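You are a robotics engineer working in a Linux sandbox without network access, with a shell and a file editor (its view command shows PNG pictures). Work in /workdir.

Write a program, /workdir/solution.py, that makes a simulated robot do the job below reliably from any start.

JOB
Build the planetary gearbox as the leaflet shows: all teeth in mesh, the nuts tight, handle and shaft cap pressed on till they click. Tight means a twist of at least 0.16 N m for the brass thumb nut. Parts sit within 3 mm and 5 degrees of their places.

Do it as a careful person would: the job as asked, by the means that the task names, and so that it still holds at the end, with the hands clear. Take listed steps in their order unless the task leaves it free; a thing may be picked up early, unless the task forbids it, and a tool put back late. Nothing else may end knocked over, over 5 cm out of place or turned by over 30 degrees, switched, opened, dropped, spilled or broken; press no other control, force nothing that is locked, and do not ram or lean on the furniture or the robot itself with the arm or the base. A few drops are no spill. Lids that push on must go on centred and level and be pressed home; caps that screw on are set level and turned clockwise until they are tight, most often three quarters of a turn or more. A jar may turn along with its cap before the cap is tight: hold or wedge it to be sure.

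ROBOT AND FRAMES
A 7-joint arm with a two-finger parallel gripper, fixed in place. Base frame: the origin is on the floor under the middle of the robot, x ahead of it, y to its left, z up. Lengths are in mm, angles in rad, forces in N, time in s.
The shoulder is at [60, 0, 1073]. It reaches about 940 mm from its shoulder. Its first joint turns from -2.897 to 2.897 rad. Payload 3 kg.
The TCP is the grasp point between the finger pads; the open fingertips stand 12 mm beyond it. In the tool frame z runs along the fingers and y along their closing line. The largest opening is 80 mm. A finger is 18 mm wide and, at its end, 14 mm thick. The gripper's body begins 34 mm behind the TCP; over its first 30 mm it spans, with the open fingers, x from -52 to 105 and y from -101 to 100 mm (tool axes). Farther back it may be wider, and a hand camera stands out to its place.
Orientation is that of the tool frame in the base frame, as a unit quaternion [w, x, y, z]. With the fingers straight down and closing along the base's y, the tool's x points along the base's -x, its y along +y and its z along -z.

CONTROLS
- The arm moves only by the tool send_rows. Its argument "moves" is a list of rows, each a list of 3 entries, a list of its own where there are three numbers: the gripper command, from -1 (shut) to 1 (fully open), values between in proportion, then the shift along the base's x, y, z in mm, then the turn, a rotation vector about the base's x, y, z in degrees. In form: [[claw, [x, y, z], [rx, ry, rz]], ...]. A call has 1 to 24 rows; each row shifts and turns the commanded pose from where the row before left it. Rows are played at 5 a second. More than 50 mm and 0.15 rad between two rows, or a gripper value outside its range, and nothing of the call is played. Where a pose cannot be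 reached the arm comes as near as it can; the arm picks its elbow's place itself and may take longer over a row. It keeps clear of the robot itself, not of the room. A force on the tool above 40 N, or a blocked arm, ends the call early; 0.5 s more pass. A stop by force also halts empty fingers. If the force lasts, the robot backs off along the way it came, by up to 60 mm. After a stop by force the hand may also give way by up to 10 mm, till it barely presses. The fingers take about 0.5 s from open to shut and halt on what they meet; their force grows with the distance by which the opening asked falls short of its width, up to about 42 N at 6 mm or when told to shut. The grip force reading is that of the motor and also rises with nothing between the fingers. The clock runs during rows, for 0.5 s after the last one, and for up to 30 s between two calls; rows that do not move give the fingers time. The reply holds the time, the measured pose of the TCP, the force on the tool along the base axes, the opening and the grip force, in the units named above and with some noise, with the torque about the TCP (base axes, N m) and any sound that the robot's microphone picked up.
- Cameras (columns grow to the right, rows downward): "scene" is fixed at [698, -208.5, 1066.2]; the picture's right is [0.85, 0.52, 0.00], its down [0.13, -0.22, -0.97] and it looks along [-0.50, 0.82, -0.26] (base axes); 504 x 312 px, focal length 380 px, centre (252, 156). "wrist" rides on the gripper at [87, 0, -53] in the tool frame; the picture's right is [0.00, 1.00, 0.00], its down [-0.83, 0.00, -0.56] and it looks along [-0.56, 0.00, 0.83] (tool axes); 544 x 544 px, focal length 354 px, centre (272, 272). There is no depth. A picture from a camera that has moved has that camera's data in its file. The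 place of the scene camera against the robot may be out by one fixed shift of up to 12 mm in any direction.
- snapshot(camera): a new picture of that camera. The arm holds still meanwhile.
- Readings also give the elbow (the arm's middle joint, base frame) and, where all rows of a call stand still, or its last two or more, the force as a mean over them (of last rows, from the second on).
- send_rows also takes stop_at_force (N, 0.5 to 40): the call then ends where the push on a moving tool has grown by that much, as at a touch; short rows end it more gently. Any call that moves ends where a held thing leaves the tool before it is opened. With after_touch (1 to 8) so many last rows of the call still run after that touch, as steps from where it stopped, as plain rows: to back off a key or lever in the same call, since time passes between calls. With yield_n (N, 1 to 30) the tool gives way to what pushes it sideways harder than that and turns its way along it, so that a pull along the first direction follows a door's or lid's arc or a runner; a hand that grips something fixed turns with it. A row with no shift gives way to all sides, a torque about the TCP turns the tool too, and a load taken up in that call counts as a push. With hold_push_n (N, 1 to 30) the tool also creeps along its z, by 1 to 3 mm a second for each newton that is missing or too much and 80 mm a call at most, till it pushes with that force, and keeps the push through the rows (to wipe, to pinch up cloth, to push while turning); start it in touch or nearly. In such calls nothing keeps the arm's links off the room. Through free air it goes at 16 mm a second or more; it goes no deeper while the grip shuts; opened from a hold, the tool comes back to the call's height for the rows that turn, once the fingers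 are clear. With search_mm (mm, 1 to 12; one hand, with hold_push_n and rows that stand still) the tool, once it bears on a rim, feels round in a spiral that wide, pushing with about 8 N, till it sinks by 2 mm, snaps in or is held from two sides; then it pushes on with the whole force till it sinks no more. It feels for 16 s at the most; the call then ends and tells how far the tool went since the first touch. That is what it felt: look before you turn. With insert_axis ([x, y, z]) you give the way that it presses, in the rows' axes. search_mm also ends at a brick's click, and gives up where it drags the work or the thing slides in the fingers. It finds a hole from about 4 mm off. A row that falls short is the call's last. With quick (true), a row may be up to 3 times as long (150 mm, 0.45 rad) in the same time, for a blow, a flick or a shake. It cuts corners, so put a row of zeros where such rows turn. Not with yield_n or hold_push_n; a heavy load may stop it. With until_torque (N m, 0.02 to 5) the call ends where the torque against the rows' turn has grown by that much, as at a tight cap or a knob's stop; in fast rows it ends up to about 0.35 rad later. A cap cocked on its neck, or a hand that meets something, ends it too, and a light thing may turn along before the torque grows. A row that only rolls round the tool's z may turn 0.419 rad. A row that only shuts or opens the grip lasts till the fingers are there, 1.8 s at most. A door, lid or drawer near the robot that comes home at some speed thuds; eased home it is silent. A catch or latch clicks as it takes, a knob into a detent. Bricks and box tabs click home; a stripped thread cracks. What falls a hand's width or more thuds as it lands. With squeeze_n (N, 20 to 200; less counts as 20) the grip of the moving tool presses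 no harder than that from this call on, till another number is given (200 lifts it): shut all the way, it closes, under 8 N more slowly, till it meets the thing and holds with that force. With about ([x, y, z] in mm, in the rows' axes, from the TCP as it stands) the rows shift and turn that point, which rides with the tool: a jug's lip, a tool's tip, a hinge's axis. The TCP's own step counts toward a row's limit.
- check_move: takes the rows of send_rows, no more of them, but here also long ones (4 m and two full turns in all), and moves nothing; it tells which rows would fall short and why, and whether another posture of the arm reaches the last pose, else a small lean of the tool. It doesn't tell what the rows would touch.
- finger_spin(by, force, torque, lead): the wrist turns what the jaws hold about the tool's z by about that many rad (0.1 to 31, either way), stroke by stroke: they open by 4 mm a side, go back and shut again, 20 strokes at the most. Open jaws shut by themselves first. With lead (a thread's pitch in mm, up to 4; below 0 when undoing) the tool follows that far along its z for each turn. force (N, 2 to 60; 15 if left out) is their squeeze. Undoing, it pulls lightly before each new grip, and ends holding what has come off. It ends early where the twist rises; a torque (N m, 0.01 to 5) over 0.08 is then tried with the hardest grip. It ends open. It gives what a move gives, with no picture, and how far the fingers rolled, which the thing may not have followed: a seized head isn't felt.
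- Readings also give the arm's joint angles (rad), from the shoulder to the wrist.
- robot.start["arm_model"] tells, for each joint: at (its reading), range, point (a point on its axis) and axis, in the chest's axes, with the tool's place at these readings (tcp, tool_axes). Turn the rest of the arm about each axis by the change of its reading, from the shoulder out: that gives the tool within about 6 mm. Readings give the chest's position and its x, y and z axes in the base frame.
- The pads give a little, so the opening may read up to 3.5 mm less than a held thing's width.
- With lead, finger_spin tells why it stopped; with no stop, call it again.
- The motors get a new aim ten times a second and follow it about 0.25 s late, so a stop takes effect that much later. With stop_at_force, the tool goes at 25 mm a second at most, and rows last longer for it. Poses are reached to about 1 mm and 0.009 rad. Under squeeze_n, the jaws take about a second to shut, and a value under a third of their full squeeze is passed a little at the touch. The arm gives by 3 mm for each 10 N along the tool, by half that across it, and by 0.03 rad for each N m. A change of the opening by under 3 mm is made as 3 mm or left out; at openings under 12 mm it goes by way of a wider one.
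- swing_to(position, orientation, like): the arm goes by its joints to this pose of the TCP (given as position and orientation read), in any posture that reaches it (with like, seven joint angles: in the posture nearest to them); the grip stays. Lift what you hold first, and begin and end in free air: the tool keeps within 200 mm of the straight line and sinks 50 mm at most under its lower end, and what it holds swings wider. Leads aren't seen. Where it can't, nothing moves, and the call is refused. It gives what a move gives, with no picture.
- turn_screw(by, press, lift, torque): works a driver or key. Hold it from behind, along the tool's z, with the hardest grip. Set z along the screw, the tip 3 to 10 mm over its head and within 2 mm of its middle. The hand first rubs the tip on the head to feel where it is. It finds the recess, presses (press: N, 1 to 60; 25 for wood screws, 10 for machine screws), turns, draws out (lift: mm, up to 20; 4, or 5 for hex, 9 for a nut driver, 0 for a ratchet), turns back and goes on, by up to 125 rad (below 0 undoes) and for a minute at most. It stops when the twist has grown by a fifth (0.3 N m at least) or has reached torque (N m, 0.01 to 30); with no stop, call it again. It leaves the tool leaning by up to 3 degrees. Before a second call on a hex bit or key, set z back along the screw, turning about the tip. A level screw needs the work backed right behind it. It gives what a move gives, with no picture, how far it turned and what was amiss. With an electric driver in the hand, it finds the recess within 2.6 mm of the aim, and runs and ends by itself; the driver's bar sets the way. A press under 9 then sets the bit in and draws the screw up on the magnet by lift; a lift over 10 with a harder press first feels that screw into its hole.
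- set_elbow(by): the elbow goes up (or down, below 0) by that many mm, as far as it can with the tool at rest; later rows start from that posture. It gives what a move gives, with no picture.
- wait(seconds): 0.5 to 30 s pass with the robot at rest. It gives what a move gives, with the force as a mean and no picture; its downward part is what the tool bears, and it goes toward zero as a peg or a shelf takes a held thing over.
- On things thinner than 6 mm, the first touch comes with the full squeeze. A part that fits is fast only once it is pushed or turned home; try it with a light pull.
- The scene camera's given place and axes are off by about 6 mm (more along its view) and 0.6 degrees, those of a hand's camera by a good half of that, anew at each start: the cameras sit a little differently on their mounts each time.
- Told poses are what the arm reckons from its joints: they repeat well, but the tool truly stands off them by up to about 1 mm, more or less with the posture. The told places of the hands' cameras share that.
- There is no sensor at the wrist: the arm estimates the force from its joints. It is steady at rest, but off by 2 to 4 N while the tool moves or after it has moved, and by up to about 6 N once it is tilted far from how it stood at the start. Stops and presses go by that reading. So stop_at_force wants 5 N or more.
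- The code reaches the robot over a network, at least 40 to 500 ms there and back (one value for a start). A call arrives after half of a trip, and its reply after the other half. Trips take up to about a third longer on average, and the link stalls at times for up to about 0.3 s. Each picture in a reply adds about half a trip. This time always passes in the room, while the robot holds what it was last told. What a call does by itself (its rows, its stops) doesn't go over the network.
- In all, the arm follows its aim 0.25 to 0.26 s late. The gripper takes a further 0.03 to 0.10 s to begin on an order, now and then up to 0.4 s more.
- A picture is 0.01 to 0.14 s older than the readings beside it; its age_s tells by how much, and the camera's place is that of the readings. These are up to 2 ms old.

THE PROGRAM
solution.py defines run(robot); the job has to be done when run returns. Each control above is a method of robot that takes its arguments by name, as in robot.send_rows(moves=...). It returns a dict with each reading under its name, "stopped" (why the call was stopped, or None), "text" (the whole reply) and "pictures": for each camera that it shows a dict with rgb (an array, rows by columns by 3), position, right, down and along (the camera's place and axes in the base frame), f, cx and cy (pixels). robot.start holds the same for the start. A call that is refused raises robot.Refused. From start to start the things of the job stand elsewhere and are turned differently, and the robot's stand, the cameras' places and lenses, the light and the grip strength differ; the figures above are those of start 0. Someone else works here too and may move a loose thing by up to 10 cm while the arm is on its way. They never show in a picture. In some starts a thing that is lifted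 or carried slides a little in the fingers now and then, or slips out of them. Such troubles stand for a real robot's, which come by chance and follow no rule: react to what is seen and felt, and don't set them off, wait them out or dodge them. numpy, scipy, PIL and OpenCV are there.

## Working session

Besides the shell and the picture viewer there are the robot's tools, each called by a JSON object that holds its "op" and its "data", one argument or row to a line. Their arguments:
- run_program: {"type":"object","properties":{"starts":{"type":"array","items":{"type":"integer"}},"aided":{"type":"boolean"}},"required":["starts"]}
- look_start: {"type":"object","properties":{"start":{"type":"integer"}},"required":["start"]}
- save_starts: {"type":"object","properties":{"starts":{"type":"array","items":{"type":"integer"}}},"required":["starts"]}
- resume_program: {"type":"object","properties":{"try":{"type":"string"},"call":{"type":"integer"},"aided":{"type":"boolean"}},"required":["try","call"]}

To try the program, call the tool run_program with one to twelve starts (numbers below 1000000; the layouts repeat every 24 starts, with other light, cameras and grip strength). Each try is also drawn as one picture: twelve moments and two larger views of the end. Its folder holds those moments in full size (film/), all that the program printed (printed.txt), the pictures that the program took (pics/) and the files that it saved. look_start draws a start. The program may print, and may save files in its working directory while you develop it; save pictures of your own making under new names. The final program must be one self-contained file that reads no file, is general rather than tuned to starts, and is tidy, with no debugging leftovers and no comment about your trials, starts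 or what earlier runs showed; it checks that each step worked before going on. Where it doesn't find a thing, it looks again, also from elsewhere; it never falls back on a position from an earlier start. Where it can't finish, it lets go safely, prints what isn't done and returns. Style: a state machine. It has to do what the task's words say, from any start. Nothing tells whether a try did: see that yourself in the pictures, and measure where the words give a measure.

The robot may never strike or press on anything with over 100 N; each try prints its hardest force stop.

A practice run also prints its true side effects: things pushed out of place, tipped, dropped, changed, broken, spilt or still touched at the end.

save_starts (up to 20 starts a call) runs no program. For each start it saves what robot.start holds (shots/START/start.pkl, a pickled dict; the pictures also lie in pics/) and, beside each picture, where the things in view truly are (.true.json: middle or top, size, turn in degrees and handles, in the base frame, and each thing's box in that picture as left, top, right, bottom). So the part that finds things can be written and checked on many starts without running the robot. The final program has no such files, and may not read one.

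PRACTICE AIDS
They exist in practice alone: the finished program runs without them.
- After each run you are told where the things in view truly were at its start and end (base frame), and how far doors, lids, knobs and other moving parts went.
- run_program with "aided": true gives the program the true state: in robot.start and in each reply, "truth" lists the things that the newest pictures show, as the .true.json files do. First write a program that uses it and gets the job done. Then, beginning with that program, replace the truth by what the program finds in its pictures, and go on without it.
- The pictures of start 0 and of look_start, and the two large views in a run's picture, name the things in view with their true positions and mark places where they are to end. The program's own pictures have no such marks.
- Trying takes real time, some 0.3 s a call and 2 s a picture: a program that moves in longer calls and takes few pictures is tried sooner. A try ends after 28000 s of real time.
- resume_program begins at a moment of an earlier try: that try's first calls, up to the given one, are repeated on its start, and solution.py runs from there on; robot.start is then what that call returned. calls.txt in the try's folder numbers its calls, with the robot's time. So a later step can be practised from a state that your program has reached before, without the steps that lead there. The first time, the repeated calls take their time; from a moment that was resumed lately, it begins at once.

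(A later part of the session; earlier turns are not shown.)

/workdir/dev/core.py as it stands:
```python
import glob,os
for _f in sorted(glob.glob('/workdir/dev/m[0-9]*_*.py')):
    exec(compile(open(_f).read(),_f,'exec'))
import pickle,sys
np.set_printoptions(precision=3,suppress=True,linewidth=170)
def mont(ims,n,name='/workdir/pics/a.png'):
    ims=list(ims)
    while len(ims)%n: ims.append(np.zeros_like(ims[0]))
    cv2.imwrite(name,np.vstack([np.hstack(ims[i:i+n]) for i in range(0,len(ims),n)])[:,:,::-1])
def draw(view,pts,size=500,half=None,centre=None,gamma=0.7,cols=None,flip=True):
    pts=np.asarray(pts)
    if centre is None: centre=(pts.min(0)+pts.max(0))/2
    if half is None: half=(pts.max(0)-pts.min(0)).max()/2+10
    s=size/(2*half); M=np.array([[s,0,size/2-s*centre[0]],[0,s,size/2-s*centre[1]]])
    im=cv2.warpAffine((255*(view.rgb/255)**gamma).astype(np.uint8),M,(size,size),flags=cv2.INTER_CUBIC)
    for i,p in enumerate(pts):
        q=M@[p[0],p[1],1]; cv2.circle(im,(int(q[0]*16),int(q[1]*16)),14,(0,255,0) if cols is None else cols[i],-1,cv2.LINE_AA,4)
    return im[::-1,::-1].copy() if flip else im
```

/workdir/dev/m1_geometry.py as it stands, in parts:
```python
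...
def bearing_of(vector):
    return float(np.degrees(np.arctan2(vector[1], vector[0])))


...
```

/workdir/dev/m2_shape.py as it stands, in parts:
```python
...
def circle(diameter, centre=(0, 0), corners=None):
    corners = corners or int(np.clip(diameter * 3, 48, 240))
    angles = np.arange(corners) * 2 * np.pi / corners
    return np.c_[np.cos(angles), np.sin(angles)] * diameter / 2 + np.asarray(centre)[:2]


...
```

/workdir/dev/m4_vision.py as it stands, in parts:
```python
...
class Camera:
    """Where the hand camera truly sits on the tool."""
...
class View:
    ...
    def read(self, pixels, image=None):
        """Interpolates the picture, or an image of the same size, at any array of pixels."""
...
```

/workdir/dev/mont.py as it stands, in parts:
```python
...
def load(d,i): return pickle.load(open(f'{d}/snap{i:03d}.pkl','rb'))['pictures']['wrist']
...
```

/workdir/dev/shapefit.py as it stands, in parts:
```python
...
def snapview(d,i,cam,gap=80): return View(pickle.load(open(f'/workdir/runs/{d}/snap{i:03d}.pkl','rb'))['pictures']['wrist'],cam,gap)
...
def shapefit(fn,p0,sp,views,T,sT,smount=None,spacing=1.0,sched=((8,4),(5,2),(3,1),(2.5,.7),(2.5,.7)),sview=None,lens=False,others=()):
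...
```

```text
go [732.5  51.1 960. ] err [ 0.55 -1.41 -0.8 ] rot [ 0.08 -0.29 -0.1 ] None 33.8 [0.4, 0.2, -0.2] []
go [683.7 256.4 960. ] err [-0.55 -0.11 -0.2 ] rot [-0.21  0.22  0.28] None 35.9 [0.5, -0.6, -0.9] []
go [574.  436.6 960. ] err [-0.48 -0.11  0.4 ] rot [ 0.08 -0.21 -0.06] None 38.0 [1.6, -0.1, -1.0] []
go [413.9 574.1 960. ] err [ 1.59 -0.47 -1.  ] rot [ 0.18  0.21 -0.05] None 41.0 [0.3, -1.4, -0.1] []
go [274.4 489.5 960. ] err [-0.8  1.1  0.1] rot [-0.2  -0.01  0.12] None 43.7 [1.1, 0.5, -0.9] []
go [442.2 373.5 960. ] err [-0.06 -0.24  0.  ] rot [ 0.33  0.13 -0.21] None 45.9 [0.6, 1.0, -0.7] []

start 3: the program ran to its end; ended at 38 s after 29 calls; force stops 0; side effects: none; picture: runs/004_start3/film.png
truly, at the start (base frame, mm): gearbox foot middle [491.0, 598.0, 783.0], turned 53.0 degrees; thrust collar middle [248.0, 583.0, 752.0], turned 166.0 degrees; planet carrier middle [368.0, 705.0, 760.0], turned 122.0 degrees; ring gear middle [256.0, 844.0, 755.0], turned 145.0 degrees; planet bearing middle [158.0, 780.0, 755.0], turned -45.0 degrees; planet gear middle [91.0, 747.0, 760.0], turned -19.0 degrees; planet bearing middle [197.0, 741.0, 755.0], turned -45.0 degrees; planet gear middle [168.0, 677.0, 760.0], turned -45.0 degrees; planet bearing middle [235.0, 702.0, 755.0], turned -45.0 degrees; planet gear middle [221.0, 624.0, 760.0], turned -45.0 degrees; sun gear middle [675.0, 543.0, 773.0], turned 140.0 degrees; gearbox bridge middle [731.0, 402.0, 758.0], turned -41.0 degrees; spacer sleeve middle [552.0, 335.0, 755.0], turned -135.0 degrees; spacer sleeve middle [591.0, 459.0, 755.0], turned 74.0 degrees; spacer sleeve middle [497.0, 394.0, 755.0], turned 125.0 degrees; gearbox crank middle [668.0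, 287.0, 760.0], turned -41.0 degrees
truly, at the end (base frame, mm): gearbox foot middle [491.0, 598.0, 783.0], turned 53.0 degrees; thrust collar middle [248.0, 583.0, 752.0], turned 166.0 degrees; planet carrier middle [368.0, 705.0, 760.0], turned 122.0 degrees; ring gear middle [256.0, 844.0, 755.0], turned 145.0 degrees; planet bearing middle [158.0, 780.0, 755.0], turned -45.0 degrees; planet gear middle [91.0, 747.0, 760.0], turned -19.0 degrees; planet bearing middle [197.0, 741.0, 755.0], turned -45.0 degrees; planet gear middle [168.0, 677.0, 760.0], turned -45.0 degrees; planet bearing middle [235.0, 702.0, 755.0], turned -45.0 degrees; planet gear middle [221.0, 624.0, 760.0], turned -45.0 degrees; sun gear middle [675.0, 543.0, 773.0], turned 140.0 degrees; gearbox bridge middle [731.0, 402.0, 758.0], turned -41.0 degrees; spacer sleeve middle [552.0, 335.0, 755.0], turned -135.0 degrees; spacer sleeve middle [591.0, 459.0, 755.0], turned 74.0 degrees; spacer sleeve middle [497.0, 394.0, 755.0], turned 125.0 degrees; gearbox crank middle [668.0, 287.0, 760.0], turned -41.0 degrees
go [473.5 573.7 915. ] err [ 0.14 -0.16 -0.1 ] rot [0.15 0.21 0.19] None 3.0 [-1.5, 0.5, 2.4] []
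go [473.5 573.7 915. ] err [-1.16  1.24  0.1 ] rot [-0.33  0.11 -0.47] None 6.2 [-0.5, -0.1, -0.1] []
go [473.5 573.7 915. ] err [ 0.34 -1.06 -1.1 ] rot [ 1.3000e-01 -4.0000e-02  1.1808e+02] None 9.6 [-0.6, 0.6, 1.5] []
go [473.5 573.7 915. ] err [ 0.14 -0.26 -0.1 ] rot [ 0.1   0.05 28.08] None 11.3 [0.2, 0.2, 1.8] []
go [426.7 508.8 960. ] err [0.92 0.84 1.5 ] rot [ 0.42 -0.02  0.64] None 16.1 [0.2, 0.6, 1.0] []
go [426.7 508.8 960. ] err [-0.38 -0.16 -0.4 ] rot [-0.05 -0.31 -0.07] None 16.9 [0.3, -0.4, 0.1] []
go [590.6 334.4 960. ] err [ 0.93 -0.15  0.1 ] rot [-0.07  0.52 -0.5 ] None 19.0 [-1.0, 1.0, 0.8] []
go [677.2 111.3 960. ] err [-0.39 -0.05 -0.1 ] rot [ 0.08 -0.12 -0.05] None 21.0 [-0.2, 1.5, 0.3] []
go [788.7 239.8 960. ] err [-0.08  0.26 -0.8 ] rot [-0.44 -0.19  0.12] None 22.7 [0.2, 2.1, 1.6] []
go [678.9 453.3 960. ] err [-0.1  -0.27  0.7 ] rot [ 0.01 -0.17  0.08] None 24.7 [-1.1, 1.0, 1.8] []
go [508.5 622.3 960. ] err [-0.64  0.16  0.3 ] rot [ 0.02  0.16 -0.27] None 26.9 [-0.9, 0.6, 1.0] []
go [294.3 730.5 960. ] err [ 1.73 -0.18 -1.5 ] rot [-0.05  0.22  0.18] None 29.6 [0.5, 0.0, 2.5] []
go [ 57.1 767.1 960. ] err [-0.28 -0.23  1.1 ] rot [ 0.06 -0.22  0.36] None 32.4 [-0.4, -1.1, 0.3] []
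go [-29.6 620.7 960. ] err [ 0.05 -0.49  0.3 ] rot [ 0.33  0.06 -0.45] None 35.3 [-0.9, -0.1, -0.7] []
go [209.4 609.1 960. ] err [-1.    0.22  0.  ] rot [-0.18  0.36  0.14] None 38.1 [-0.6, -0.7, 1.2] []

start 4: the program ran to its end; ended at 36 s after 29 calls; force stops 0; side effects: none; picture: runs/004_start4/film.png
truly, at the start (base frame, mm): gearbox foot middle [402.0, 515.0, 783.0], turned -45.0 degrees; thrust collar middle [134.0, 571.0, 752.0], turned -155.0 degrees; planet carrier middle [291.0, 628.0, 760.0], turned -106.0 degrees; ring gear middle [203.0, 765.0, 755.0], turned -45.0 degrees; planet bearing middle [87.0, 709.0, 755.0], turned -45.0 degrees; planet gear middle [45.0, 660.0, 760.0], turned -45.0 degrees; planet bearing middle [126.0, 670.0, 755.0], turned -45.0 degrees; planet gear middle [98.0, 607.0, 760.0], turned -45.0 degrees; planet bearing middle [165.0, 631.0, 755.0], turned -45.0 degrees; planet gear middle [165.0, 524.0, 760.0], turned -93.0 degrees; sun gear middle [575.0, 417.0, 773.0], turned 10.0 degrees; gearbox bridge middle [670.0, 336.0, 758.0], turned -45.0 degrees; spacer sleeve middle [496.0, 388.0, 755.0], turned -122.0 degrees; spacer sleeve middle [558.0, 250.0, 755.0], turned -48.0 degrees; spacer sleeve middle [534.0, 354.0, 755.0], turned 56.0 degrees; gearbox crank middle [395.0, 312.0, 760.0], turned 179.0 degrees
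truly, at the end (base frame, mm): gearbox foot middle [402.0, 515.0, 783.0], turned -45.0 degrees; thrust collar middle [134.0, 571.0, 752.0], turned -155.0 degrees; planet carrier middle [291.0, 628.0, 760.0], turned -106.0 degrees; ring gear middle [203.0, 765.0, 755.0], turned -45.0 degrees; planet bearing middle [87.0, 709.0, 755.0], turned -45.0 degrees; planet gear middle [45.0, 660.0, 760.0], turned -45.0 degrees; planet bearing middle [126.0, 670.0, 755.0], turned -45.0 degrees; planet gear middle [98.0, 607.0, 760.0], turned -45.0 degrees; planet bearing middle [165.0, 631.0, 755.0], turned -45.0 degrees; planet gear middle [165.0, 524.0, 760.0], turned -93.0 degrees; sun gear middle [575.0, 417.0, 773.0], turned 10.0 degrees; gearbox bridge middle [670.0, 336.0, 758.0], turned -45.0 degrees; spacer sleeve middle [496.0, 388.0, 755.0], turned -122.0 degrees; spacer sleeve middle [558.0, 250.0, 755.0], turned -48.0 degrees; spacer sleeve middle [534.0, 354.0, 755.0], turned 56.0 degrees; gearbox crank middle [395.0, 312.0, 760.0], turned 179.0 degrees
go [385.4 490.  915. ] err [-0.3  -0.11  0.1 ] rot [-0.01  0.26  0.41] None 2.2 [0.4, 0.7, 0.7] []
go [385.4 490.  915. ] err [-0.3  -0.71 -0.4 ] rot [-0.14 -0.08 -0.24] None 5.3 [-0.4, 1.6, -0.6] []
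go [385.4 490.  915. ] err [ 0.4  -0.71 -1.  ] rot [  0.33   0.18 107.74] None 8.9 [1.2, 1.6, -0.2] []
go [385.4 490.  915. ] err [-0.7  -0.11 -0.2 ] rot [ 0.05  0.16 17.74] None 10.6 [1.2, 1.4, -0.6] []
go [341.1 423.4 960. ] err [-0.75 -0.67  1.  ] rot [ 0.23 -0.01  0.01] None 15.6 [-0.2, 0.1, 0.6] []
go [341.1 423.4 960. ] err [ 0.45 -0.27 -0.1 ] rot [ 0.12 -0.07 -0.08] None 16.4 [-0.4, 0.7, -0.9] []
go [479.3 287.2 960. ] err [-0.97  0.68 -0.1 ] rot [-0.03 -0.11 -0.16] None 18.9 [1.0, 2.2, -0.4] []
go [556.3 109.2 960. ] err [ 0.67 -0.04 -0.1 ] rot [ 0.3   0.53 -0.07] None 20.6 [1.5, 1.5, -0.2] []
go [667.5 226.1 960. ] err [ 0.19 -0.58 -0.3 ] rot [-0.21 -0.26  0.13] None 22.9 [1.5, 3.0, -1.1] []
go [567.9 402.7 960. ] err [-0.31 -0.45  0.4 ] rot [-0.35 -0.26  0.07] None 24.6 [1.0, -0.5, 1.2] []
go [418.6 540.  960. ] err [-0.3  -0.59  0.2 ] rot [ 0.34 -0.01 -0.16] None 26.4 [1.8, 1.8, 1.4] []
go [234.2 624.4 960. ] err [-0.18  0.33  0.4 ] rot [-0.1  -0.17  0.14] None 28.1 [1.6, 0.7, -1.3] []
go [ 32.7 647.6 960. ] err [-0.31  0.26 -0.2 ] rot [-0.36  0.26  0.01] None 30.8 [0.2, 1.7, -1.9] []
go [-31.9 499.8 960. ] err [ 0.65  0.66 -0.3 ] rot [ 0.07 -0.03 -0.09] None 33.1 [0.6, 2.0, -1.1] []
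go [162.1 497.9 960. ] err [-0.58 -0.26  0.2 ] rot [ 0.21 -0.16 -0.01] None 35.6 [0.8, 1.6, 1.0] []

start 5: the program ran to its end; ended at 40 s after 29 calls; force stops 0; side effects: none; picture: runs/004_start5/film.png
truly, at the start (base frame, mm): gearbox foot middle [399.0, 561.0, 783.0], turned 144.0 degrees; thrust collar middle [210.0, 695.0, 752.0], turned -39.0 degrees; planet carrier middle [280.0, 732.0, 766.0], turned 135.0 degrees; ring gear middle [168.0, 800.0, 755.0], turned -45.0 degrees; planet gear middle [-23.0, 759.0, 752.0], turned 148.0 degrees; planet bearing middle [91.0, 706.0, 755.0], turned -45.0 degrees; planet gear middle [62.0, 642.0, 760.0], turned -45.0 degrees; planet bearing middle [130.0, 667.0, 755.0], turned -45.0 degrees; planet gear middle [96.0, 581.0, 760.0], turned 87.0 degrees; sun gear middle [576.0, 486.0, 773.0], turned 151.0 degrees; gearbox bridge middle [616.0, 362.0, 758.0], turned -45.0 degrees; spacer sleeve middle [436.0, 416.0, 755.0], turned 137.0 degrees; spacer sleeve middle [474.0, 208.0, 755.0], turned -87.0 degrees; spacer sleeve middle [512.0, 400.0, 755.0], turned 77.0 degrees; gearbox crank middle [545.0, 252.0, 760.0], turned -45.0 degrees; brass thumb nut middle [475.0, 265.0, 754.0], turned -52.0 degrees
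truly, at the end (base frame, mm): gearbox foot middle [399.0, 561.0, 783.0], turned 144.0 degrees; thrust collar middle [210.0, 695.0, 752.0], turned -39.0 degrees; planet carrier middle [280.0, 732.0, 766.0], turned 135.0 degrees; ring gear middle [168.0, 800.0, 755.0], turned -45.0 degrees; planet bearing middle [52.0, 745.0, 755.0], turned -45.0 degrees; planet gear middle [-23.0, 759.0, 752.0], turned 148.0 degrees; planet bearing middle [91.0, 706.0, 755.0], turned -45.0 degrees; planet gear middle [62.0, 642.0, 760.0], turned -45.0 degrees; planet bearing middle [130.0, 667.0, 755.0], turned -45.0 degrees; planet gear middle [96.0, 581.0, 760.0], turned 87.0 degrees; sun gear middle [576.0, 486.0, 773.0], turned 151.0 degrees; gearbox bridge middle [616.0, 362.0, 758.0], turned -45.0 degrees; spacer sleeve middle [436.0, 416.0, 755.0], turned 137.0 degrees; spacer sleeve middle [474.0, 208.0, 755.0], turned -87.0 degrees; spacer sleeve middle [512.0, 400.0, 755.0], turned 77.0 degrees; gearbox crank middle [545.0, 252.0, 760.0], turned -45.0 degrees
go [383.5 535.3 915. ] err [-0.48  0.58  0.6 ] rot [0.1  0.06 0.22] None 2.2 [-1.4, 1.5, -1.6] []
go [383.5 535.3 915. ] err [-0.58  0.08 -1.  ] rot [-0.14 -0.08 -0.07] None 5.7 [0.7, -0.5, -0.7] []
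go [383.5 535.3 915. ] err [-0.68 -0.62 -1.6 ] rot [ 6.0000e-02 -3.0000e-01  1.1059e+02] None 9.6 [0.7, -1.0, -2.2] []
go [383.5 535.3 915. ] err [-0.98  0.28 -0.5 ] rot [ 0.21 -0.14 20.59] None 11.6 [0.5, -1.2, -2.8] []
go [342.1 466.9 960. ] err [0.49 0.85 0.  ] rot [ 0.26 -0.21 -0.03] None 16.7 [1.1, 1.2, -2.8] []
go [342.1 466.9 960. ] err [-0.41 -0.15  0.2 ] rot [ 0.03  0.18 -0.16] None 17.6 [1.6, 0.6, -3.1] []
go [496.5 327.2 960. ] err [ 0.75 -0.08  0.3 ] rot [-0.1   0.12  0.2 ] None 19.6 [-1.6, 1.7, -3.0] []
go [587.2 139.9 960. ] err [ 0.26  0.34 -0.3 ] rot [ 0.17  0.09 -0.27] None 21.7 [-0.6, 0.2, -0.2] []
go [691.6 266.3 960. ] err [-0.35  0.35 -0.5 ] rot [-0.56 -0.32  0.15] None 23.5 [0.8, 0.9, -2.0] []
go [578.5 448.4 960. ] err [ 0.14 -0.41  0.5 ] rot [-0.05 -0.13 -0.21] None 25.5 [2.0, 1.0, -1.3] []
go [414.5 586.7 960. ] err [ 0.28 -0.78  0.3 ] rot [0.02 0.54 0.  ] None 28.3 [-0.1, 0.4, -1.1] []
go [215.9 667.5 960. ] err [-0.07  0.29 -0.6 ] rot [ 0.4  -0.28  0.31] None 30.4 [-0.4, 1.3, -1.6] []
go [  2. 683. 960.] err [0.43 0.59 0.1 ] rot [-0.12  0.28 -0.16] None 34.3 [0.5, 0.7, -2.6] []
go [-61.4 531.8 960. ] err [-1.33  0.   -0.5 ] rot [-0.13 -0.04  0.01] None 37.3 [-0.1, 3.1, -2.3] []
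go [146.7 538.5 960. ] err [ 1.52 -0.24  0.8 ] rot [-0.01 -0.05  0.06] None 39.3 [-2.8, 0.5, -0.9] []

start 7: the program ran to its end; ended at 38 s after 29 calls; force stops 0; side effects: none; picture: runs/004_start7/film.png
truly, at the start (base frame, mm): gearbox foot middle [418.0, 595.0, 783.0], turned -39.0 degrees; thrust collar middle [225.0, 663.0, 752.0], turned -176.0 degrees; planet carrier middle [281.0, 753.0, 760.0], turned -69.0 degrees; ring gear middle [162.0, 842.0, 755.0], turned -37.0 degrees; planet gear middle [-8.0, 771.0, 757.0], turned 72.0 degrees; planet gear middle [79.0, 671.0, 760.0], turned -37.0 degrees; planet bearing middle [142.0, 705.0, 755.0], turned -37.0 degrees; planet gear middle [139.0, 626.0, 760.0], turned -37.0 degrees; sun gear middle [576.0, 547.0, 773.0], turned -177.0 degrees; gearbox bridge middle [652.0, 397.0, 758.0], turned -45.0 degrees; spacer sleeve middle [411.0, 357.0, 755.0], turned -53.0 degrees; spacer sleeve middle [488.0, 464.0, 755.0], turned 118.0 degrees; spacer sleeve middle [520.0, 354.0, 755.0], turned -45.0 degrees; gearbox crank middle [596.0, 307.0, 760.0], turned 140.0 degrees; brass thumb nut middle [495.0, 410.0, 754.0], turned -139.0 degrees; brass thumb nut middle [535.0, 433.0, 754.0], turned -77.0 degrees
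truly, at the end (base frame, mm): gearbox foot middle [418.0, 595.0, 783.0], turned -39.0 degrees; thrust collar middle [225.0, 663.0, 752.0], turned -176.0 degrees; planet carrier middle [281.0, 753.0, 760.0], turned -69.0 degrees; ring gear middle [162.0, 842.0, 755.0], turned -37.0 degrees; planet gear middle [139.0, 626.0, 760.0], turned -37.0 degrees; sun gear middle [576.0, 547.0, 773.0], turned -177.0 degrees; gearbox bridge middle [652.0, 397.0, 758.0], turned -45.0 degrees; spacer sleeve middle [411.0, 357.0, 755.0], turned -53.0 degrees; spacer sleeve middle [488.0, 464.0, 755.0], turned 118.0 degrees; spacer sleeve middle [520.0, 354.0, 755.0], turned -45.0 degrees; gearbox crank middle [596.0, 307.0, 760.0], turned 140.0 degrees; brass thumb nut middle [495.0, 410.0, 754.0], turned -139.0 degrees; brass thumb nut middle [535.0, 433.0, 754.0], turned -77.0 degrees; brass thumb nut middle [437.0, 430.0, 754.0], turned -110.0 degrees; crank handle middle [523.0, 294.0, 757.0], turned -144.0 degrees; shaft cap middle [576.0, 204.0, 754.0], turned 154.0 degrees
go [402.5 569.3 915. ] err [ 0.67 -0.69 -0.6 ] rot [-0.37  0.19  0.11] None 2.5 [0.6, -0.1, -0.7] []
go [402.5 569.3 915. ] err [-1.43  0.91  1.8 ] rot [-0.12 -0.44  0.07] None 6.4 [1.8, 0.1, -0.3] []
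go [402.5 569.3 915. ] err [ 0.67  1.11 -1.  ] rot [ 0.16 -0.28 -0.18] None 12.4 [1.4, 1.2, -1.2] []
go [402.5 569.3 915. ] err [-0.23 -0.29  0.4 ] rot [ 0.06 -0.1   0.11] None 16.3 [0.4, -0.4, 0.0] []
go [361.3 500.7 960. ] err [ 24.61  42.85 -28.7 ] rot [  -7.43  -12.81 -111.98] None 20.5 [2.3, 0.0, 0.2] []
go [361.3 500.7 960. ] err [ 25.81  41.85 -27.5 ] rot [  -7.43  -12.81 -111.98] None 22.3 [1.3, 0.5, 1.2] []
go [526.9 351.4 960. ] err [-139.83  190.98  -28.  ] rot [ -9.17 -10.51 -90.1 ] None 24.0 [1.2, 0.4, 1.1] []
go [624.6 150.9 960. ] err [-237.48  391.49  -28.  ] rot [-10.51  -8.18 -68.2 ] None 25.7 [1.4, 0.3, 1.2] []
go [727.  282.6 960. ] err [-339.88  259.76  -28.  ] rot [ -7.2    1.35 -76.99] None 27.4 [1.3, 0.4, 1.3] []
go [607.  474.9 960. ] err [-219.9    67.48  -28.  ] rot [ -7.63   0.21 -94.96] None 29.0 [1.3, 0.2, 1.2] []
go [433.5 620.7 960. ] err [-46.37 -78.31 -28.  ] rot [  -7.96   -1.03 -112.93] None 30.8 [1.2, 0.5, 1.2] []
go [223.4 705.7 960. ] err [ 163.72 -163.33  -28.  ] rot [  -8.18   -2.41 -130.9 ] None 32.5 [1.2, 0.4, 1.2] []
go [ -2.7 721.7 960. ] err [ 389.8  -179.28  -28.  ] rot [  -8.27   -3.93 -148.86] None 34.2 [1.1, 0.5, 1.1] []
go [-71.1 569.5 960. ] err [458.22 -27.1  -28.  ] rot [  -2.47  -17.3  -155.66] None 35.9 [1.2, 0.3, 1.3] []
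go [151.8 577.1 960. ] err [235.33 -34.75 -28.  ] rot [  -5.22  -15.07 -133.83] None 37.6 [1.5, 0.3, 1.0] []

start 8: the program ran to its end; ended at 31 s after 29 calls; force stops 0; side effects: none; picture: runs/004_start8/film.png
truly, at the start (base frame, mm): gearbox foot middle [381.0, 433.0, 783.0], turned 120.0 degrees; thrust collar middle [241.0, 516.0, 752.0], turned -78.0 degrees; planet carrier middle [283.0, 579.0, 760.0], turned -48.0 degrees; ring gear middle [203.0, 694.0, 755.0], turned -45.0 degrees; planet bearing middle [87.0, 638.0, 755.0], turned -45.0 degrees; planet gear middle [32.0, 679.0, 752.0], turned -146.0 degrees; planet bearing middle [126.0, 600.0, 755.0], turned -45.0 degrees; planet gear middle [74.0, 511.0, 760.0], turned -75.0 degrees; planet bearing middle [165.0, 561.0, 755.0], turned -45.0 degrees; planet gear middle [183.0, 494.0, 760.0], turned 70.0 degrees; sun gear middle [578.0, 366.0, 773.0], turned -45.0 degrees; gearbox bridge middle [652.0, 255.0, 758.0], turned -45.0 degrees; spacer sleeve middle [466.0, 218.0, 755.0], turned 163.0 degrees; spacer sleeve middle [458.0, 299.0, 755.0], turned -54.0 degrees; spacer sleeve middle [561.0, 411.0, 755.0], turned -13.0 degrees; gearbox crank middle [586.0, 112.0, 760.0], turned -39.0 degrees
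truly, at the end (base frame, mm): gearbox foot middle [381.0, 433.0, 783.0], turned 120.0 degrees; thrust collar middle [241.0, 516.0, 752.0], turned -78.0 degrees; planet carrier middle [283.0, 579.0, 760.0], turned -48.0 degrees; ring gear middle [203.0, 694.0, 755.0], turned -45.0 degrees; planet bearing middle [87.0, 638.0, 755.0], turned -45.0 degrees; planet gear middle [32.0, 679.0, 752.0], turned -146.0 degrees; planet bearing middle [126.0, 600.0, 755.0], turned -45.0 degrees; planet gear middle [74.0, 511.0, 760.0], turned -75.0 degrees; planet bearing middle [165.0, 561.0, 755.0], turned -45.0 degrees; planet gear middle [183.0, 494.0, 760.0], turned 70.0 degrees; sun gear middle [578.0, 366.0, 773.0], turned -45.0 degrees; gearbox bridge middle [652.0, 255.0, 758.0], turned -45.0 degrees; spacer sleeve middle [466.0, 218.0, 755.0], turned 163.0 degrees; spacer sleeve middle [458.0, 299.0, 755.0], turned -54.0 degrees; spacer sleeve middle [561.0, 411.0, 755.0], turned -13.0 degrees; gearbox crank middle [586.0, 112.0, 760.0], turned -39.0 degrees
go [363.1 408.9 915. ] err [-0.33  0.1  -0.3 ] rot [-0.15 -0.21  0.04] None 2.1 [1.4, -0.5, -0.4] []
go [363.1 408.9 915. ] err [-0.43  0.7  -0.4 ] rot [ 0.04 -0.25 -0.07] None 5.3 [0.7, -1.0, -0.5] []
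go [363.1 408.9 915. ] err [-0.53  1.4   0.3 ] rot [ -0.3   -0.47 108.89] None 8.6 [1.4, 0.0, 0.4] []
go [363.1 408.9 915. ] err [-0.33  1.    0.1 ] rot [ 0.05 -0.36 18.89] None 9.8 [1.4, -0.1, 0.5] []
go [315.5 344.6 960. ] err [-0.89 -0.23 -1.1 ] rot [ 0.11 -0.28  0.01] None 14.9 [-1.1, -1.2, -0.6] []
go [315.5 344.6 960. ] err [-0.19 -0.73 -0.1 ] rot [0.05 0.34 0.  ] None 15.8 [-1.1, -0.9, -0.2] []
go [426.  223.8 960. ] err [0.21 0.37 0.2 ] rot [0.13 0.2  0.13] None 17.4 [0.9, 0.2, -0.6] []
go [483.2  70.4 960. ] err [-0.29  0.67 -0.3 ] rot [-0.17 -0.14 -0.28] None 19.1 [0.8, -0.6, -0.2] []
go [602.8 170.6 960. ] err [-0.02 -0.12  0.  ] rot [-0.39  0.04  0.19] None 20.7 [0.5, -0.2, 0.8] []
go [523.5 330.  960. ] err [-0.13  0.29 -0.3 ] rot [ 0.01  0.06 -0.14] None 22.4 [-1.3, 0.0, 0.0] []
go [398.9 457.1 960. ] err [ 0.63 -0.4   0.4 ] rot [ 0.06  0.03 -0.07] None 24.1 [1.5, -0.7, -1.4] []
go [241.  539.4 960. ] err [-1.03  0.46 -0.2 ] rot [-0.02 -0.06  0.23] None 25.7 [-0.3, -1.2, -0.5] []
go [ 65.5 569.  960. ] err [ 1.03 -0.18  0.5 ] rot [ 0.14 -0.19 -0.17] None 27.3 [0.8, -0.4, -1.2] []
go [  4.4 425.4 960. ] err [ 0.12 -0.59  0.1 ] rot [-0.09  0.37 -0.22] None 29.1 [-0.7, -0.4, 0.0] []
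go [167.8 415.2 960. ] err [0.02 0.25 0.2 ] rot [ 0.01 -0.    0.21] None 31.0 [-0.4, 0.3, -1.3] []

start 9: the program ran to its end; ended at 44 s after 29 calls; force stops 0; side effects: none; picture: runs/004_start9/film.png
truly, at the start (base frame, mm): gearbox foot middle [489.0, 590.0, 783.0], turned -45.0 degrees; thrust collar middle [277.0, 665.0, 752.0], turned -170.0 degrees; planet carrier middle [363.0, 712.0, 760.0], turned 133.0 degrees; ring gear middle [274.0, 835.0, 755.0], turned -45.0 degrees; planet gear middle [114.0, 813.0, 756.0], turned -64.0 degrees; planet gear middle [88.0, 723.0, 760.0], turned 7.0 degrees; planet gear middle [165.0, 650.0, 760.0], turned -162.0 degrees; sun gear middle [684.0, 530.0, 773.0], turned -164.0 degrees; gearbox bridge middle [722.0, 397.0, 758.0], turned -45.0 degrees; spacer sleeve middle [600.0, 416.0, 755.0], turned 57.0 degrees; spacer sleeve middle [550.0, 454.0, 755.0], turned -140.0 degrees; spacer sleeve middle [571.0, 390.0, 755.0], turned 130.0 degrees; gearbox crank middle [643.0, 268.0, 760.0], turned 157.0 degrees; brass thumb nut middle [489.0, 409.0, 754.0], turned -163.0 degrees; brass thumb nut middle [606.0, 357.0, 754.0], turned 18.0 degrees; brass thumb nut middle [566.0, 249.0, 754.0], turned 162.0 degrees
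truly, at the end (base frame, mm): gearbox foot middle [489.0, 590.0, 783.0], turned -45.0 degrees; thrust collar middle [277.0, 665.0, 752.0], turned -170.0 degrees; planet carrier middle [363.0, 712.0, 760.0], turned 133.0 degrees; ring gear middle [274.0, 835.0, 755.0], turned -45.0 degrees; planet bearing middle [158.0, 780.0, 755.0], turned -45.0 degrees; planet gear middle [114.0, 813.0, 756.0], turned -64.0 degrees; planet bearing middle [197.0, 741.0, 755.0], turned -45.0 degrees; planet gear middle [88.0, 723.0, 760.0], turned 7.0 degrees; planet bearing middle [235.0, 702.0, 755.0], turned -45.0 degrees; planet gear middle [165.0, 650.0, 760.0], turned -162.0 degrees; sun gear middle [684.0, 530.0, 773.0], turned -164.0 degrees; gearbox bridge middle [722.0, 397.0, 758.0], turned -45.0 degrees; spacer sleeve middle [600.0, 416.0, 755.0], turned 57.0 degrees; spacer sleeve middle [550.0, 454.0, 755.0], turned -140.0 degrees; spacer sleeve middle [571.0, 390.0, 755.0], turned 130.0 degrees; gearbox crank middle [643.0, 268.0, 760.0], turned 157.0 degrees
go [471.4 565.7 915. ] err [ 0.74 -0.44  0.6 ] rot [ 0.16 -0.31  0.12] None 3.6 [-0.5, 0.5, 0.1] []
go [471.4 565.7 915. ] err [-0.16 -0.04 -1.5 ] rot [ 0.36  0.   -0.2 ] None 8.1 [0.0, 0.4, 0.3] []
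go [471.4 565.7 915. ] err [-1.06  0.06 -0.3 ] rot [-4.0000e-02 -5.7000e-01  1.1751e+02] None 11.7 [0.3, 1.4, -1.2] []
go [471.4 565.7 915. ] err [-0.56 -0.54 -0.6 ] rot [ 0.31 -0.36 27.42] None 13.2 [0.2, 1.5, -1.0] []
go [424.3 501.  960. ] err [0.49 0.87 0.4 ] rot [0.07 0.02 0.38] None 18.6 [2.1, -0.3, 0.2] []
go [424.3 501.  960. ] err [-0.21 -0.43 -0.2 ] rot [ 0.11 -0.01 -0.39] None 19.6 [1.3, -0.3, 0.2] []
go [585.5 328.1 960. ] err [ 0.23  0.62 -0.4 ] rot [-0.14  0.16  0.25] None 22.2 [-0.9, 1.3, 0.8] []
go [670.1 107.3 960. ] err [ 0.19 -0.34  0.3 ] rot [ 0.03  0.11 -0.03] None 24.7 [0.6, 0.5, -0.1] []
go [782.4 234.4 960. ] err [-0.6   0.48  0.8 ] rot [-0.44 -0.31 -0.11] None 26.9 [0.5, -0.2, -0.4] []
go [674.6 446.2 960. ] err [ 0.9  -0.88 -1.  ] rot [-0.01 -0.18 -0.05] None 29.4 [-0.2, -0.2, -0.7] []
go [506.6 614.3 960. ] err [-0.24  0.54  0.4 ] rot [ 0.06  0.04 -0.44] None 32.0 [1.4, 0.1, -0.7] []
go [295.  722.2 960. ] err [ 0.14  0.28 -0.2 ] rot [0.17 0.09 0.26] None 34.5 [1.0, 0.7, 0.3] []
go [ 60.3 759.5 960. ] err [ 0.61 -0.48 -0.2 ] rot [ 0.05 -0.08  0.03] None 37.0 [1.4, -0.2, -0.2] []
go [-26.  613.5 960. ] err [-0.62 -0.38  0.6 ] rot [-0.01  0.25  0.17] None 40.4 [0.9, 0.4, 0.3] []
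go [210.1 601.  960. ] err [ 0.01  0.88 -0.7 ] rot [-0.42  0.42 -0.03] None 42.9 [1.3, -0.1, -1.8] []

start 10: the program ran to its end; ended at 45 s after 29 calls; force stops 0; side effects: none; picture: runs/004_start10/film.png
truly, at the start (base frame, mm): gearbox foot middle [343.0, 598.0, 783.0], turned -48.0 degrees; thrust collar middle [104.0, 597.0, 752.0], turned -81.0 degrees; planet carrier middle [268.0, 780.0, 760.0], turned -116.0 degrees; ring gear middle [141.0, 850.0, 755.0], turned -47.0 degrees; planet gear middle [-61.0, 791.0, 757.0], turned 166.0 degrees; planet gear middle [75.0, 644.0, 760.0], turned 125.0 degrees; planet gear middle [169.0, 718.0, 760.0], turned -72.0 degrees; sun gear middle [438.0, 494.0, 773.0], turned 61.0 degrees; gearbox bridge middle [581.0, 397.0, 758.0], turned -45.0 degrees; spacer sleeve middle [384.0, 419.0, 755.0], turned -45.0 degrees; spacer sleeve middle [352.0, 403.0, 755.0], turned -51.0 degrees; spacer sleeve middle [485.0, 214.0, 755.0], turned -3.0 degrees; gearbox crank middle [459.0, 315.0, 760.0], turned 147.0 degrees; brass thumb nut middle [323.0, 334.0, 754.0], turned 48.0 degrees; brass thumb nut middle [380.0, 324.0, 754.0], turned -45.0 degrees; brass thumb nut middle [417.0, 243.0, 754.0], turned 179.0 degrees
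truly, at the end (base frame, mm): gearbox foot middle [343.0, 598.0, 783.0], turned -48.0 degrees; thrust collar middle [104.0, 597.0, 752.0], turned -81.0 degrees; planet carrier middle [268.0, 780.0, 760.0], turned -116.0 degrees; ring gear middle [141.0, 850.0, 755.0], turned -47.0 degrees; planet bearing middle [23.0, 798.0, 755.0], turned -47.0 degrees; planet gear middle [-61.0, 791.0, 757.0], turned 166.0 degrees; planet bearing middle [61.0, 758.0, 755.0], turned -47.0 degrees; planet gear middle [75.0, 644.0, 760.0], turned 125.0 degrees; planet bearing middle [99.0, 718.0, 755.0], turned -47.0 degrees; planet gear middle [169.0, 718.0, 760.0], turned -72.0 degrees; sun gear middle [438.0, 494.0, 773.0], turned 61.0 degrees; gearbox bridge middle [581.0, 397.0, 758.0], turned -45.0 degrees; spacer sleeve middle [384.0, 419.0, 755.0], turned -45.0 degrees; spacer sleeve middle [352.0, 403.0, 755.0], turned -51.0 degrees; spacer sleeve middle [485.0, 214.0, 755.0], turned -3.0 degrees; gearbox crank middle [459.0, 315.0, 760.0], turned 147.0 degrees
go [330.2 570.9 915. ] err [-0.17  0.22  0.  ] rot [-0.16  0.04  0.  ] None 2.5 [-1.2, -2.6, -0.5] []
go [330.2 570.9 915. ] err [-0.17 -0.38  0.1 ] rot [ 0.03  0.11 -0.33] None 6.5 [-0.4, -0.7, -0.9] []
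go [330.2 570.9 915. ] err [-0.47  0.92  0.2 ] rot [-1.6000e-01 -1.0000e-01  1.1135e+02] None 10.3 [0.1, -0.9, 0.5] []
go [330.2 570.9 915. ] err [-0.07  0.22  0.  ] rot [-0.1  -0.06 21.19] None 12.1 [0.1, -1.2, 0.7] []
go [295.9 498.6 960. ] err [-0.15  0.13 -1.2 ] rot [ 0.17 -0.05  0.2 ] None 17.6 [0.6, -0.1, -0.7] []
go [295.9 498.6 960. ] err [-0.25  0.13  0.  ] rot [ 0.22 -0.18 -0.04] None 18.7 [0.6, -1.2, 0.3] []
go [465.5 373.9 960. ] err [ 0.17 -0.88  0.  ] rot [-0.35  0.03 -0.18] None 21.5 [0.2, -1.1, -0.7] []
go [576.1 194.7 960. ] err [ 0.44  1.26 -0.2 ] rot [0.42 0.04 0.19] None 24.1 [0.2, -0.4, -0.2] []
go [666.8 331.8 960. ] err [ 0.23 -0.54  0.6 ] rot [-0.68  0.27 -0.02] None 26.4 [-1.0, -0.7, -0.9] []
go [534.5 503.1 960. ] err [-0.53  1.1   0.2 ] rot [ 0.27 -0.27 -0.11] None 29.0 [1.5, -1.1, 0.0] []
go [355.8 625.1 960. ] err [ 1.27 -0.82 -0.5 ] rot [-0.01 -0.12  0.07] None 31.6 [1.2, -1.3, -1.0] []
go [148.2 685.9 960. ] err [-0.68 -0.24  0.3 ] rot [-0.12 -0.08 -0.3 ] None 34.2 [0.4, -1.2, -0.2] []
go [-68.1 679.6 960. ] err [ 0.7   0.18 -0.3 ] rot [-0.07  0.3   0.11] None 38.5 [0.3, 0.1, 0.0] []
go [-116.6  522.5  960. ] err [-1.09  1.16  0.2 ] rot [-0.05 -0.11 -0.11] None 41.6 [-0.2, -1.4, -0.3] []
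go [ 92.  550.7 960. ] err [ 0.3  -0.65 -0.2 ] rot [0.12 0.17 0.28] None 44.1 [-1.2, -1.8, 0.0] []

start 11: the program ran to its end; ended at 28 s after 29 calls; force stops 0; side effects: none; picture: runs/004_start11/film.png
truly, at the start (base frame, mm): gearbox foot middle [402.0, 586.0, 783.0], turned -57.0 degrees; thrust collar middle [208.0, 665.0, 752.0], turned -137.0 degrees; planet carrier middle [292.0, 719.0, 760.0], turned 150.0 degrees; ring gear middle [211.0, 842.0, 755.0], turned -46.0 degrees; planet gear middle [10.0, 774.0, 758.0], turned -159.0 degrees; planet gear middle [122.0, 671.0, 760.0], turned 19.0 degrees; planet gear middle [173.0, 602.0, 760.0], turned 43.0 degrees; sun gear middle [563.0, 522.0, 773.0], turned 135.0 degrees; gearbox bridge middle [652.0, 397.0, 758.0], turned -45.0 degrees; spacer sleeve middle [521.0, 406.0, 755.0], turned 26.0 degrees; spacer sleeve middle [518.0, 469.0, 755.0], turned -30.0 degrees; spacer sleeve middle [487.0, 440.0, 755.0], turned 156.0 degrees; gearbox crank middle [559.0, 316.0, 760.0], turned -35.0 degrees; brass thumb nut middle [412.0, 363.0, 754.0], turned -45.0 degrees; brass thumb nut middle [462.0, 330.0, 754.0], turned -48.0 degrees; brass thumb nut middle [490.0, 285.0, 754.0], turned -45.0 degrees
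truly, at the end (base frame, mm): gearbox foot middle [402.0, 586.0, 783.0], turned -57.0 degrees; thrust collar middle [208.0, 665.0, 752.0], turned -137.0 degrees; planet carrier middle [292.0, 719.0, 760.0], turned 150.0 degrees; ring gear middle [211.0, 842.0, 755.0], turned -46.0 degrees; planet gear middle [173.0, 602.0, 760.0], turned 43.0 degrees; sun gear middle [563.0, 522.0, 773.0], turned 135.0 degrees; gearbox bridge middle [652.0, 397.0, 758.0], turned -45.0 degrees; spacer sleeve middle [521.0, 406.0, 755.0], turned 26.0 degrees; spacer sleeve middle [518.0, 469.0, 755.0], turned -30.0 degrees; spacer sleeve middle [487.0, 440.0, 755.0], turned 156.0 degrees; gearbox crank middle [559.0, 316.0, 760.0], turned -35.0 degrees; brass thumb nut middle [412.0, 363.0, 754.0], turned -45.0 degrees; brass thumb nut middle [462.0, 330.0, 754.0], turned -48.0 degrees; brass thumb nut middle [490.0, 285.0, 754.0], turned -45.0 degrees; crank handle middle [525.0, 249.0, 760.0], turned -45.0 degrees; shaft cap middle [559.0, 216.0, 754.0], turned -45.0 degrees
go [386.9 560.1 915. ] err [-0.48  0.71  0.2 ] rot [-0.36 -0.07  0.01] None 2.9 [0.5, 1.2, -2.2] []
go [386.9 560.1 915. ] err [-0.18 -0.69  0.7 ] rot [-0.09 -0.33  0.14] None 6.2 [1.8, 0.4, 0.3] []
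go [386.9 560.1 915. ] err [ 0.12 -1.29  0.4 ] rot [-0.11  0.03 -0.  ] None 11.6 [1.7, -1.6, 0.3] []
go [386.9 560.1 915. ] err [0.02 0.21 0.1 ] rot [-0.1  -0.06  0.01] None 14.9 [1.3, -1.4, 1.1] []
go [346.6 491.  960. ] err [ 25.35  43.1  -26.8 ] rot [  -7.31  -12.2  -110.6 ] None 17.8 [-1.0, -0.9, 1.1] []
go [346.6 491.  960. ] err [ 24.65  42.7  -27.  ] rot [  -7.36  -12.69 -110.67] None 18.6 [0.7, -1.1, -1.4] []
go [509.6 347.9 960. ] err [-138.42  185.8   -27.  ] rot [ -9.1  -10.42 -88.79] None 19.5 [0.7, -1.1, -1.4] []
go [607.2 154.1 960. ] err [-235.7   378.56  -27.1 ] rot [-10.44  -8.12 -66.89] None 20.6 [2.0, -1.2, 1.4] []
go [708.6 285.1 960. ] err [-336.99  247.57  -27.1 ] rot [ -7.39   1.46 -75.69] None 21.5 [2.0, -1.2, 1.5] []
go [588.7 471.6 960. ] err [-217.13   61.1   -27.1 ] rot [ -7.84   0.3  -93.66] None 22.5 [2.0, -1.2, 1.5] []
go [417.1 611.9 960. ] err [-45.52 -79.21 -27.1 ] rot [  -8.19   -0.98 -111.63] None 23.5 [2.1, -1.2, 1.4] []
go [210.6 692.3 960. ] err [ 161.05 -159.62  -27.1 ] rot [  -8.42   -2.38 -129.59] None 24.5 [2.1, -1.2, 1.6] []
go [-10.8 705.  960. ] err [ 382.35 -172.26  -27.1 ] rot [  -8.52   -3.94 -147.55] None 25.4 [2.1, -1.2, 1.4] []
go [-74.9 552.3 960. ] err [446.54 -19.55 -27.1 ] rot [  -2.44  -17.11 -154.36] None 26.4 [2.2, -1.2, 1.5] []
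go [141.8 562.6 960. ] err [229.84 -29.89 -27.1 ] rot [  -5.17  -14.92 -132.53] None 27.4 [2.2, -1.2, 1.5] []

start 0: the program ran to its end; ended at 38 s after 29 calls; force stops 0; side effects: none; picture: runs/004_start0/film.png
truly, at the start (base frame, mm): gearbox foot middle [340.0, 583.0, 783.0], turned -47.0 degrees; thrust collar middle [166.0, 706.0, 752.0], turned 135.0 degrees; planet carrier middle [249.0, 755.0, 760.0], turned -18.0 degrees; ring gear middle [111.0, 844.0, 755.0], turned -43.0 degrees; planet gear middle [-84.0, 781.0, 756.0], turned -99.0 degrees; planet gear middle [23.0, 661.0, 760.0], turned 8.0 degrees; planet bearing middle [76.0, 709.0, 755.0], turned -43.0 degrees; planet gear middle [74.0, 593.0, 760.0], turned 55.0 degrees; sun gear middle [497.0, 483.0, 773.0], turned -101.0 degrees; gearbox bridge middle [581.0, 397.0, 758.0], turned -45.0 degrees; spacer sleeve middle [374.0, 324.0, 755.0], turned -79.0 degrees; spacer sleeve middle [382.0, 375.0, 755.0], turned 143.0 degrees; spacer sleeve middle [473.0, 374.0, 755.0], turned -48.0 degrees; gearbox crank middle [509.0, 287.0, 760.0], turned -45.0 degrees; brass thumb nut middle [328.0, 392.0, 754.0], turned 154.0 degrees; brass thumb nut middle [467.0, 211.0, 754.0], turned 121.0 degrees
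truly, at the end (base frame, mm): gearbox foot middle [340.0, 583.0, 783.0], turned -47.0 degrees; thrust collar middle [166.0, 706.0, 752.0], turned 135.0 degrees; planet carrier middle [249.0, 755.0, 760.0], turned -18.0 degrees; ring gear middle [111.0, 844.0, 755.0], turned -43.0 degrees; planet bearing middle [-4.0, 785.0, 755.0], turned -43.0 degrees; planet gear middle [-84.0, 781.0, 756.0], turned -99.0 degrees; planet bearing middle [36.0, 747.0, 755.0], turned -43.0 degrees; planet gear middle [23.0, 661.0, 760.0], turned 8.0 degrees; planet bearing middle [76.0, 709.0, 755.0], turned -43.0 degrees; planet gear middle [74.0, 593.0, 760.0], turned 55.0 degrees; sun gear middle [497.0, 483.0, 773.0], turned -101.0 degrees; gearbox bridge middle [581.0, 397.0, 758.0], turned -45.0 degrees; spacer sleeve middle [374.0, 324.0, 755.0], turned -79.0 degrees; spacer sleeve middle [382.0, 375.0, 755.0], turned 143.0 degrees; spacer sleeve middle [473.0, 374.0, 755.0], turned -48.0 degrees; gearbox crank middle [509.0, 287.0, 760.0], turned -45.0 degrees
go [327. 556. 915.] err [-1.51  0.64 -0.3 ] rot [-0.07 -0.32 -0.18] None 3.2 [-0.5, -1.3, -0.1] []
go [327. 556. 915.] err [ 1.09 -1.36 -0.7 ] rot [ 0.2  -0.16 -0.  ] None 7.4 [0.0, 0.3, 0.0] []
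go [327. 556. 915.] err [ 0.49  0.24 -0.3 ] rot [ -0.35  -0.33 109.74] None 10.9 [0.4, -1.1, 0.6] []
go [327. 556. 915.] err [ 0.39 -1.36 -0.7 ] rot [ 0.09 -0.35 19.65] None 12.1 [0.2, -0.9, -0.5] []
go [292.4 483.8 960. ] err [ 0.02 -1.14  0.7 ] rot [-0.15  0.01  0.44] None 17.6 [1.2, -1.1, 0.3] []
go [292.4 483.8 960. ] err [-0.38 -0.24 -0.4 ] rot [-0.2  -0.09 -0.38] None 18.6 [1.3, -2.3, -0.7] []
go [456.7 361.6 960. ] err [0.19 0.44 0.4 ] rot [ 0.22 -0.25 -0.14] None 20.6 [-0.8, 0.4, -1.7] []
go [563.3 186.6 960. ] err [ 0.24 -0.42 -0.6 ] rot [-0.01  0.17  0.09] None 22.9 [-1.2, 0.1, 0.6] []
go [655.6 321.3 960. ] err [-0.01  0.78  0.4 ] rot [-0.11  0.3   0.17] None 24.7 [-0.2, -2.3, 0.1] []
go [527.2 489.6 960. ] err [-0.66  0.05  0.  ] rot [-0.04 -0.16 -0.03] None 26.7 [0.3, -1.1, 0.9] []
go [353. 610. 960.] err [ 0.41 -0.84 -0.2 ] rot [ 0.39 -0.16 -0.28] None 28.7 [0.7, -0.5, -0.1] []
go [150.1 670.7 960. ] err [-0.43  0.38 -0.1 ] rot [-0.05 -0.17 -0.05] None 30.8 [0.9, -0.8, 0.3] []
go [-61.5 665.7 960. ] err [-0.26  0.15  0.2 ] rot [-0.19 -0.2   0.3 ] None 33.6 [-1.1, -0.3, 0.2] []
go [-108.9  509.5  960. ] err [ 0.65 -0.47 -1.2 ] rot [0.17 0.58 0.14] None 35.5 [-0.3, -0.4, 1.9] []
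go [ 94.2 535.7 960. ] err [ 0.09 -0.26  0.4 ] rot [-0.29 -0.21 -0.49] None 37.6 [-1.1, -1.2, 0.4] []
```

```bash
cd /workdir
cat > dev/t6.py <<'EOF'
exec(open('/workdir/dev/shapefit.py').read())
ims=[]
for i in (15,16):
    r=pickle.load(open(f'runs/004_start6/snap{i:03d}.pkl','rb'))['pictures']['scene']
    c=r['position']+r['along']*420; tcp=c-[0,0,30]
    h=np.radians(bearing_of(r['along'])); side=np.array([np.sin(h),-np.cos(h),0])
    g=np.arange(-140,140,.35); gz=np.arange(120,-40,-.35); X,Z=np.meshgrid(g,gz); P=tcp+X[...,None]*side+Z[...,None]*UP
    v=P-r['position']; u=r['cx']-.5+r['f']*(v@r['right'])/(v@r['along']); w=r['cy']-.5+r['f']*(v@r['down'])/(v@r['along'])
    im=cv2.remap(r['rgb'],u.astype(np.float32),w.astype(np.float32),cv2.INTER_CUBIC); im=(255*(im/255)**.6).astype(np.uint8)
    for x in range(-140,140,20):
        for z in range(-40,120,20): cv2.circle(im,(int((x+140)/.35),int((120-z)/.35)),2,(0,255,0) if x*z==0 else (255,0,0),-1)
    ims.append(im)
mont(ims,2)
cam=Camera()
mont([snapview(f'004_start{s}',i,cam).rgb.astype(np.uint8)[::-1,::-1] for s,i in ((3,8),(3,12),(4,6),(6,7),(8,11),(9,9))],3,'pics/b.png')
EOF
python3 dev/t6.py
```

```text
(no output)
```

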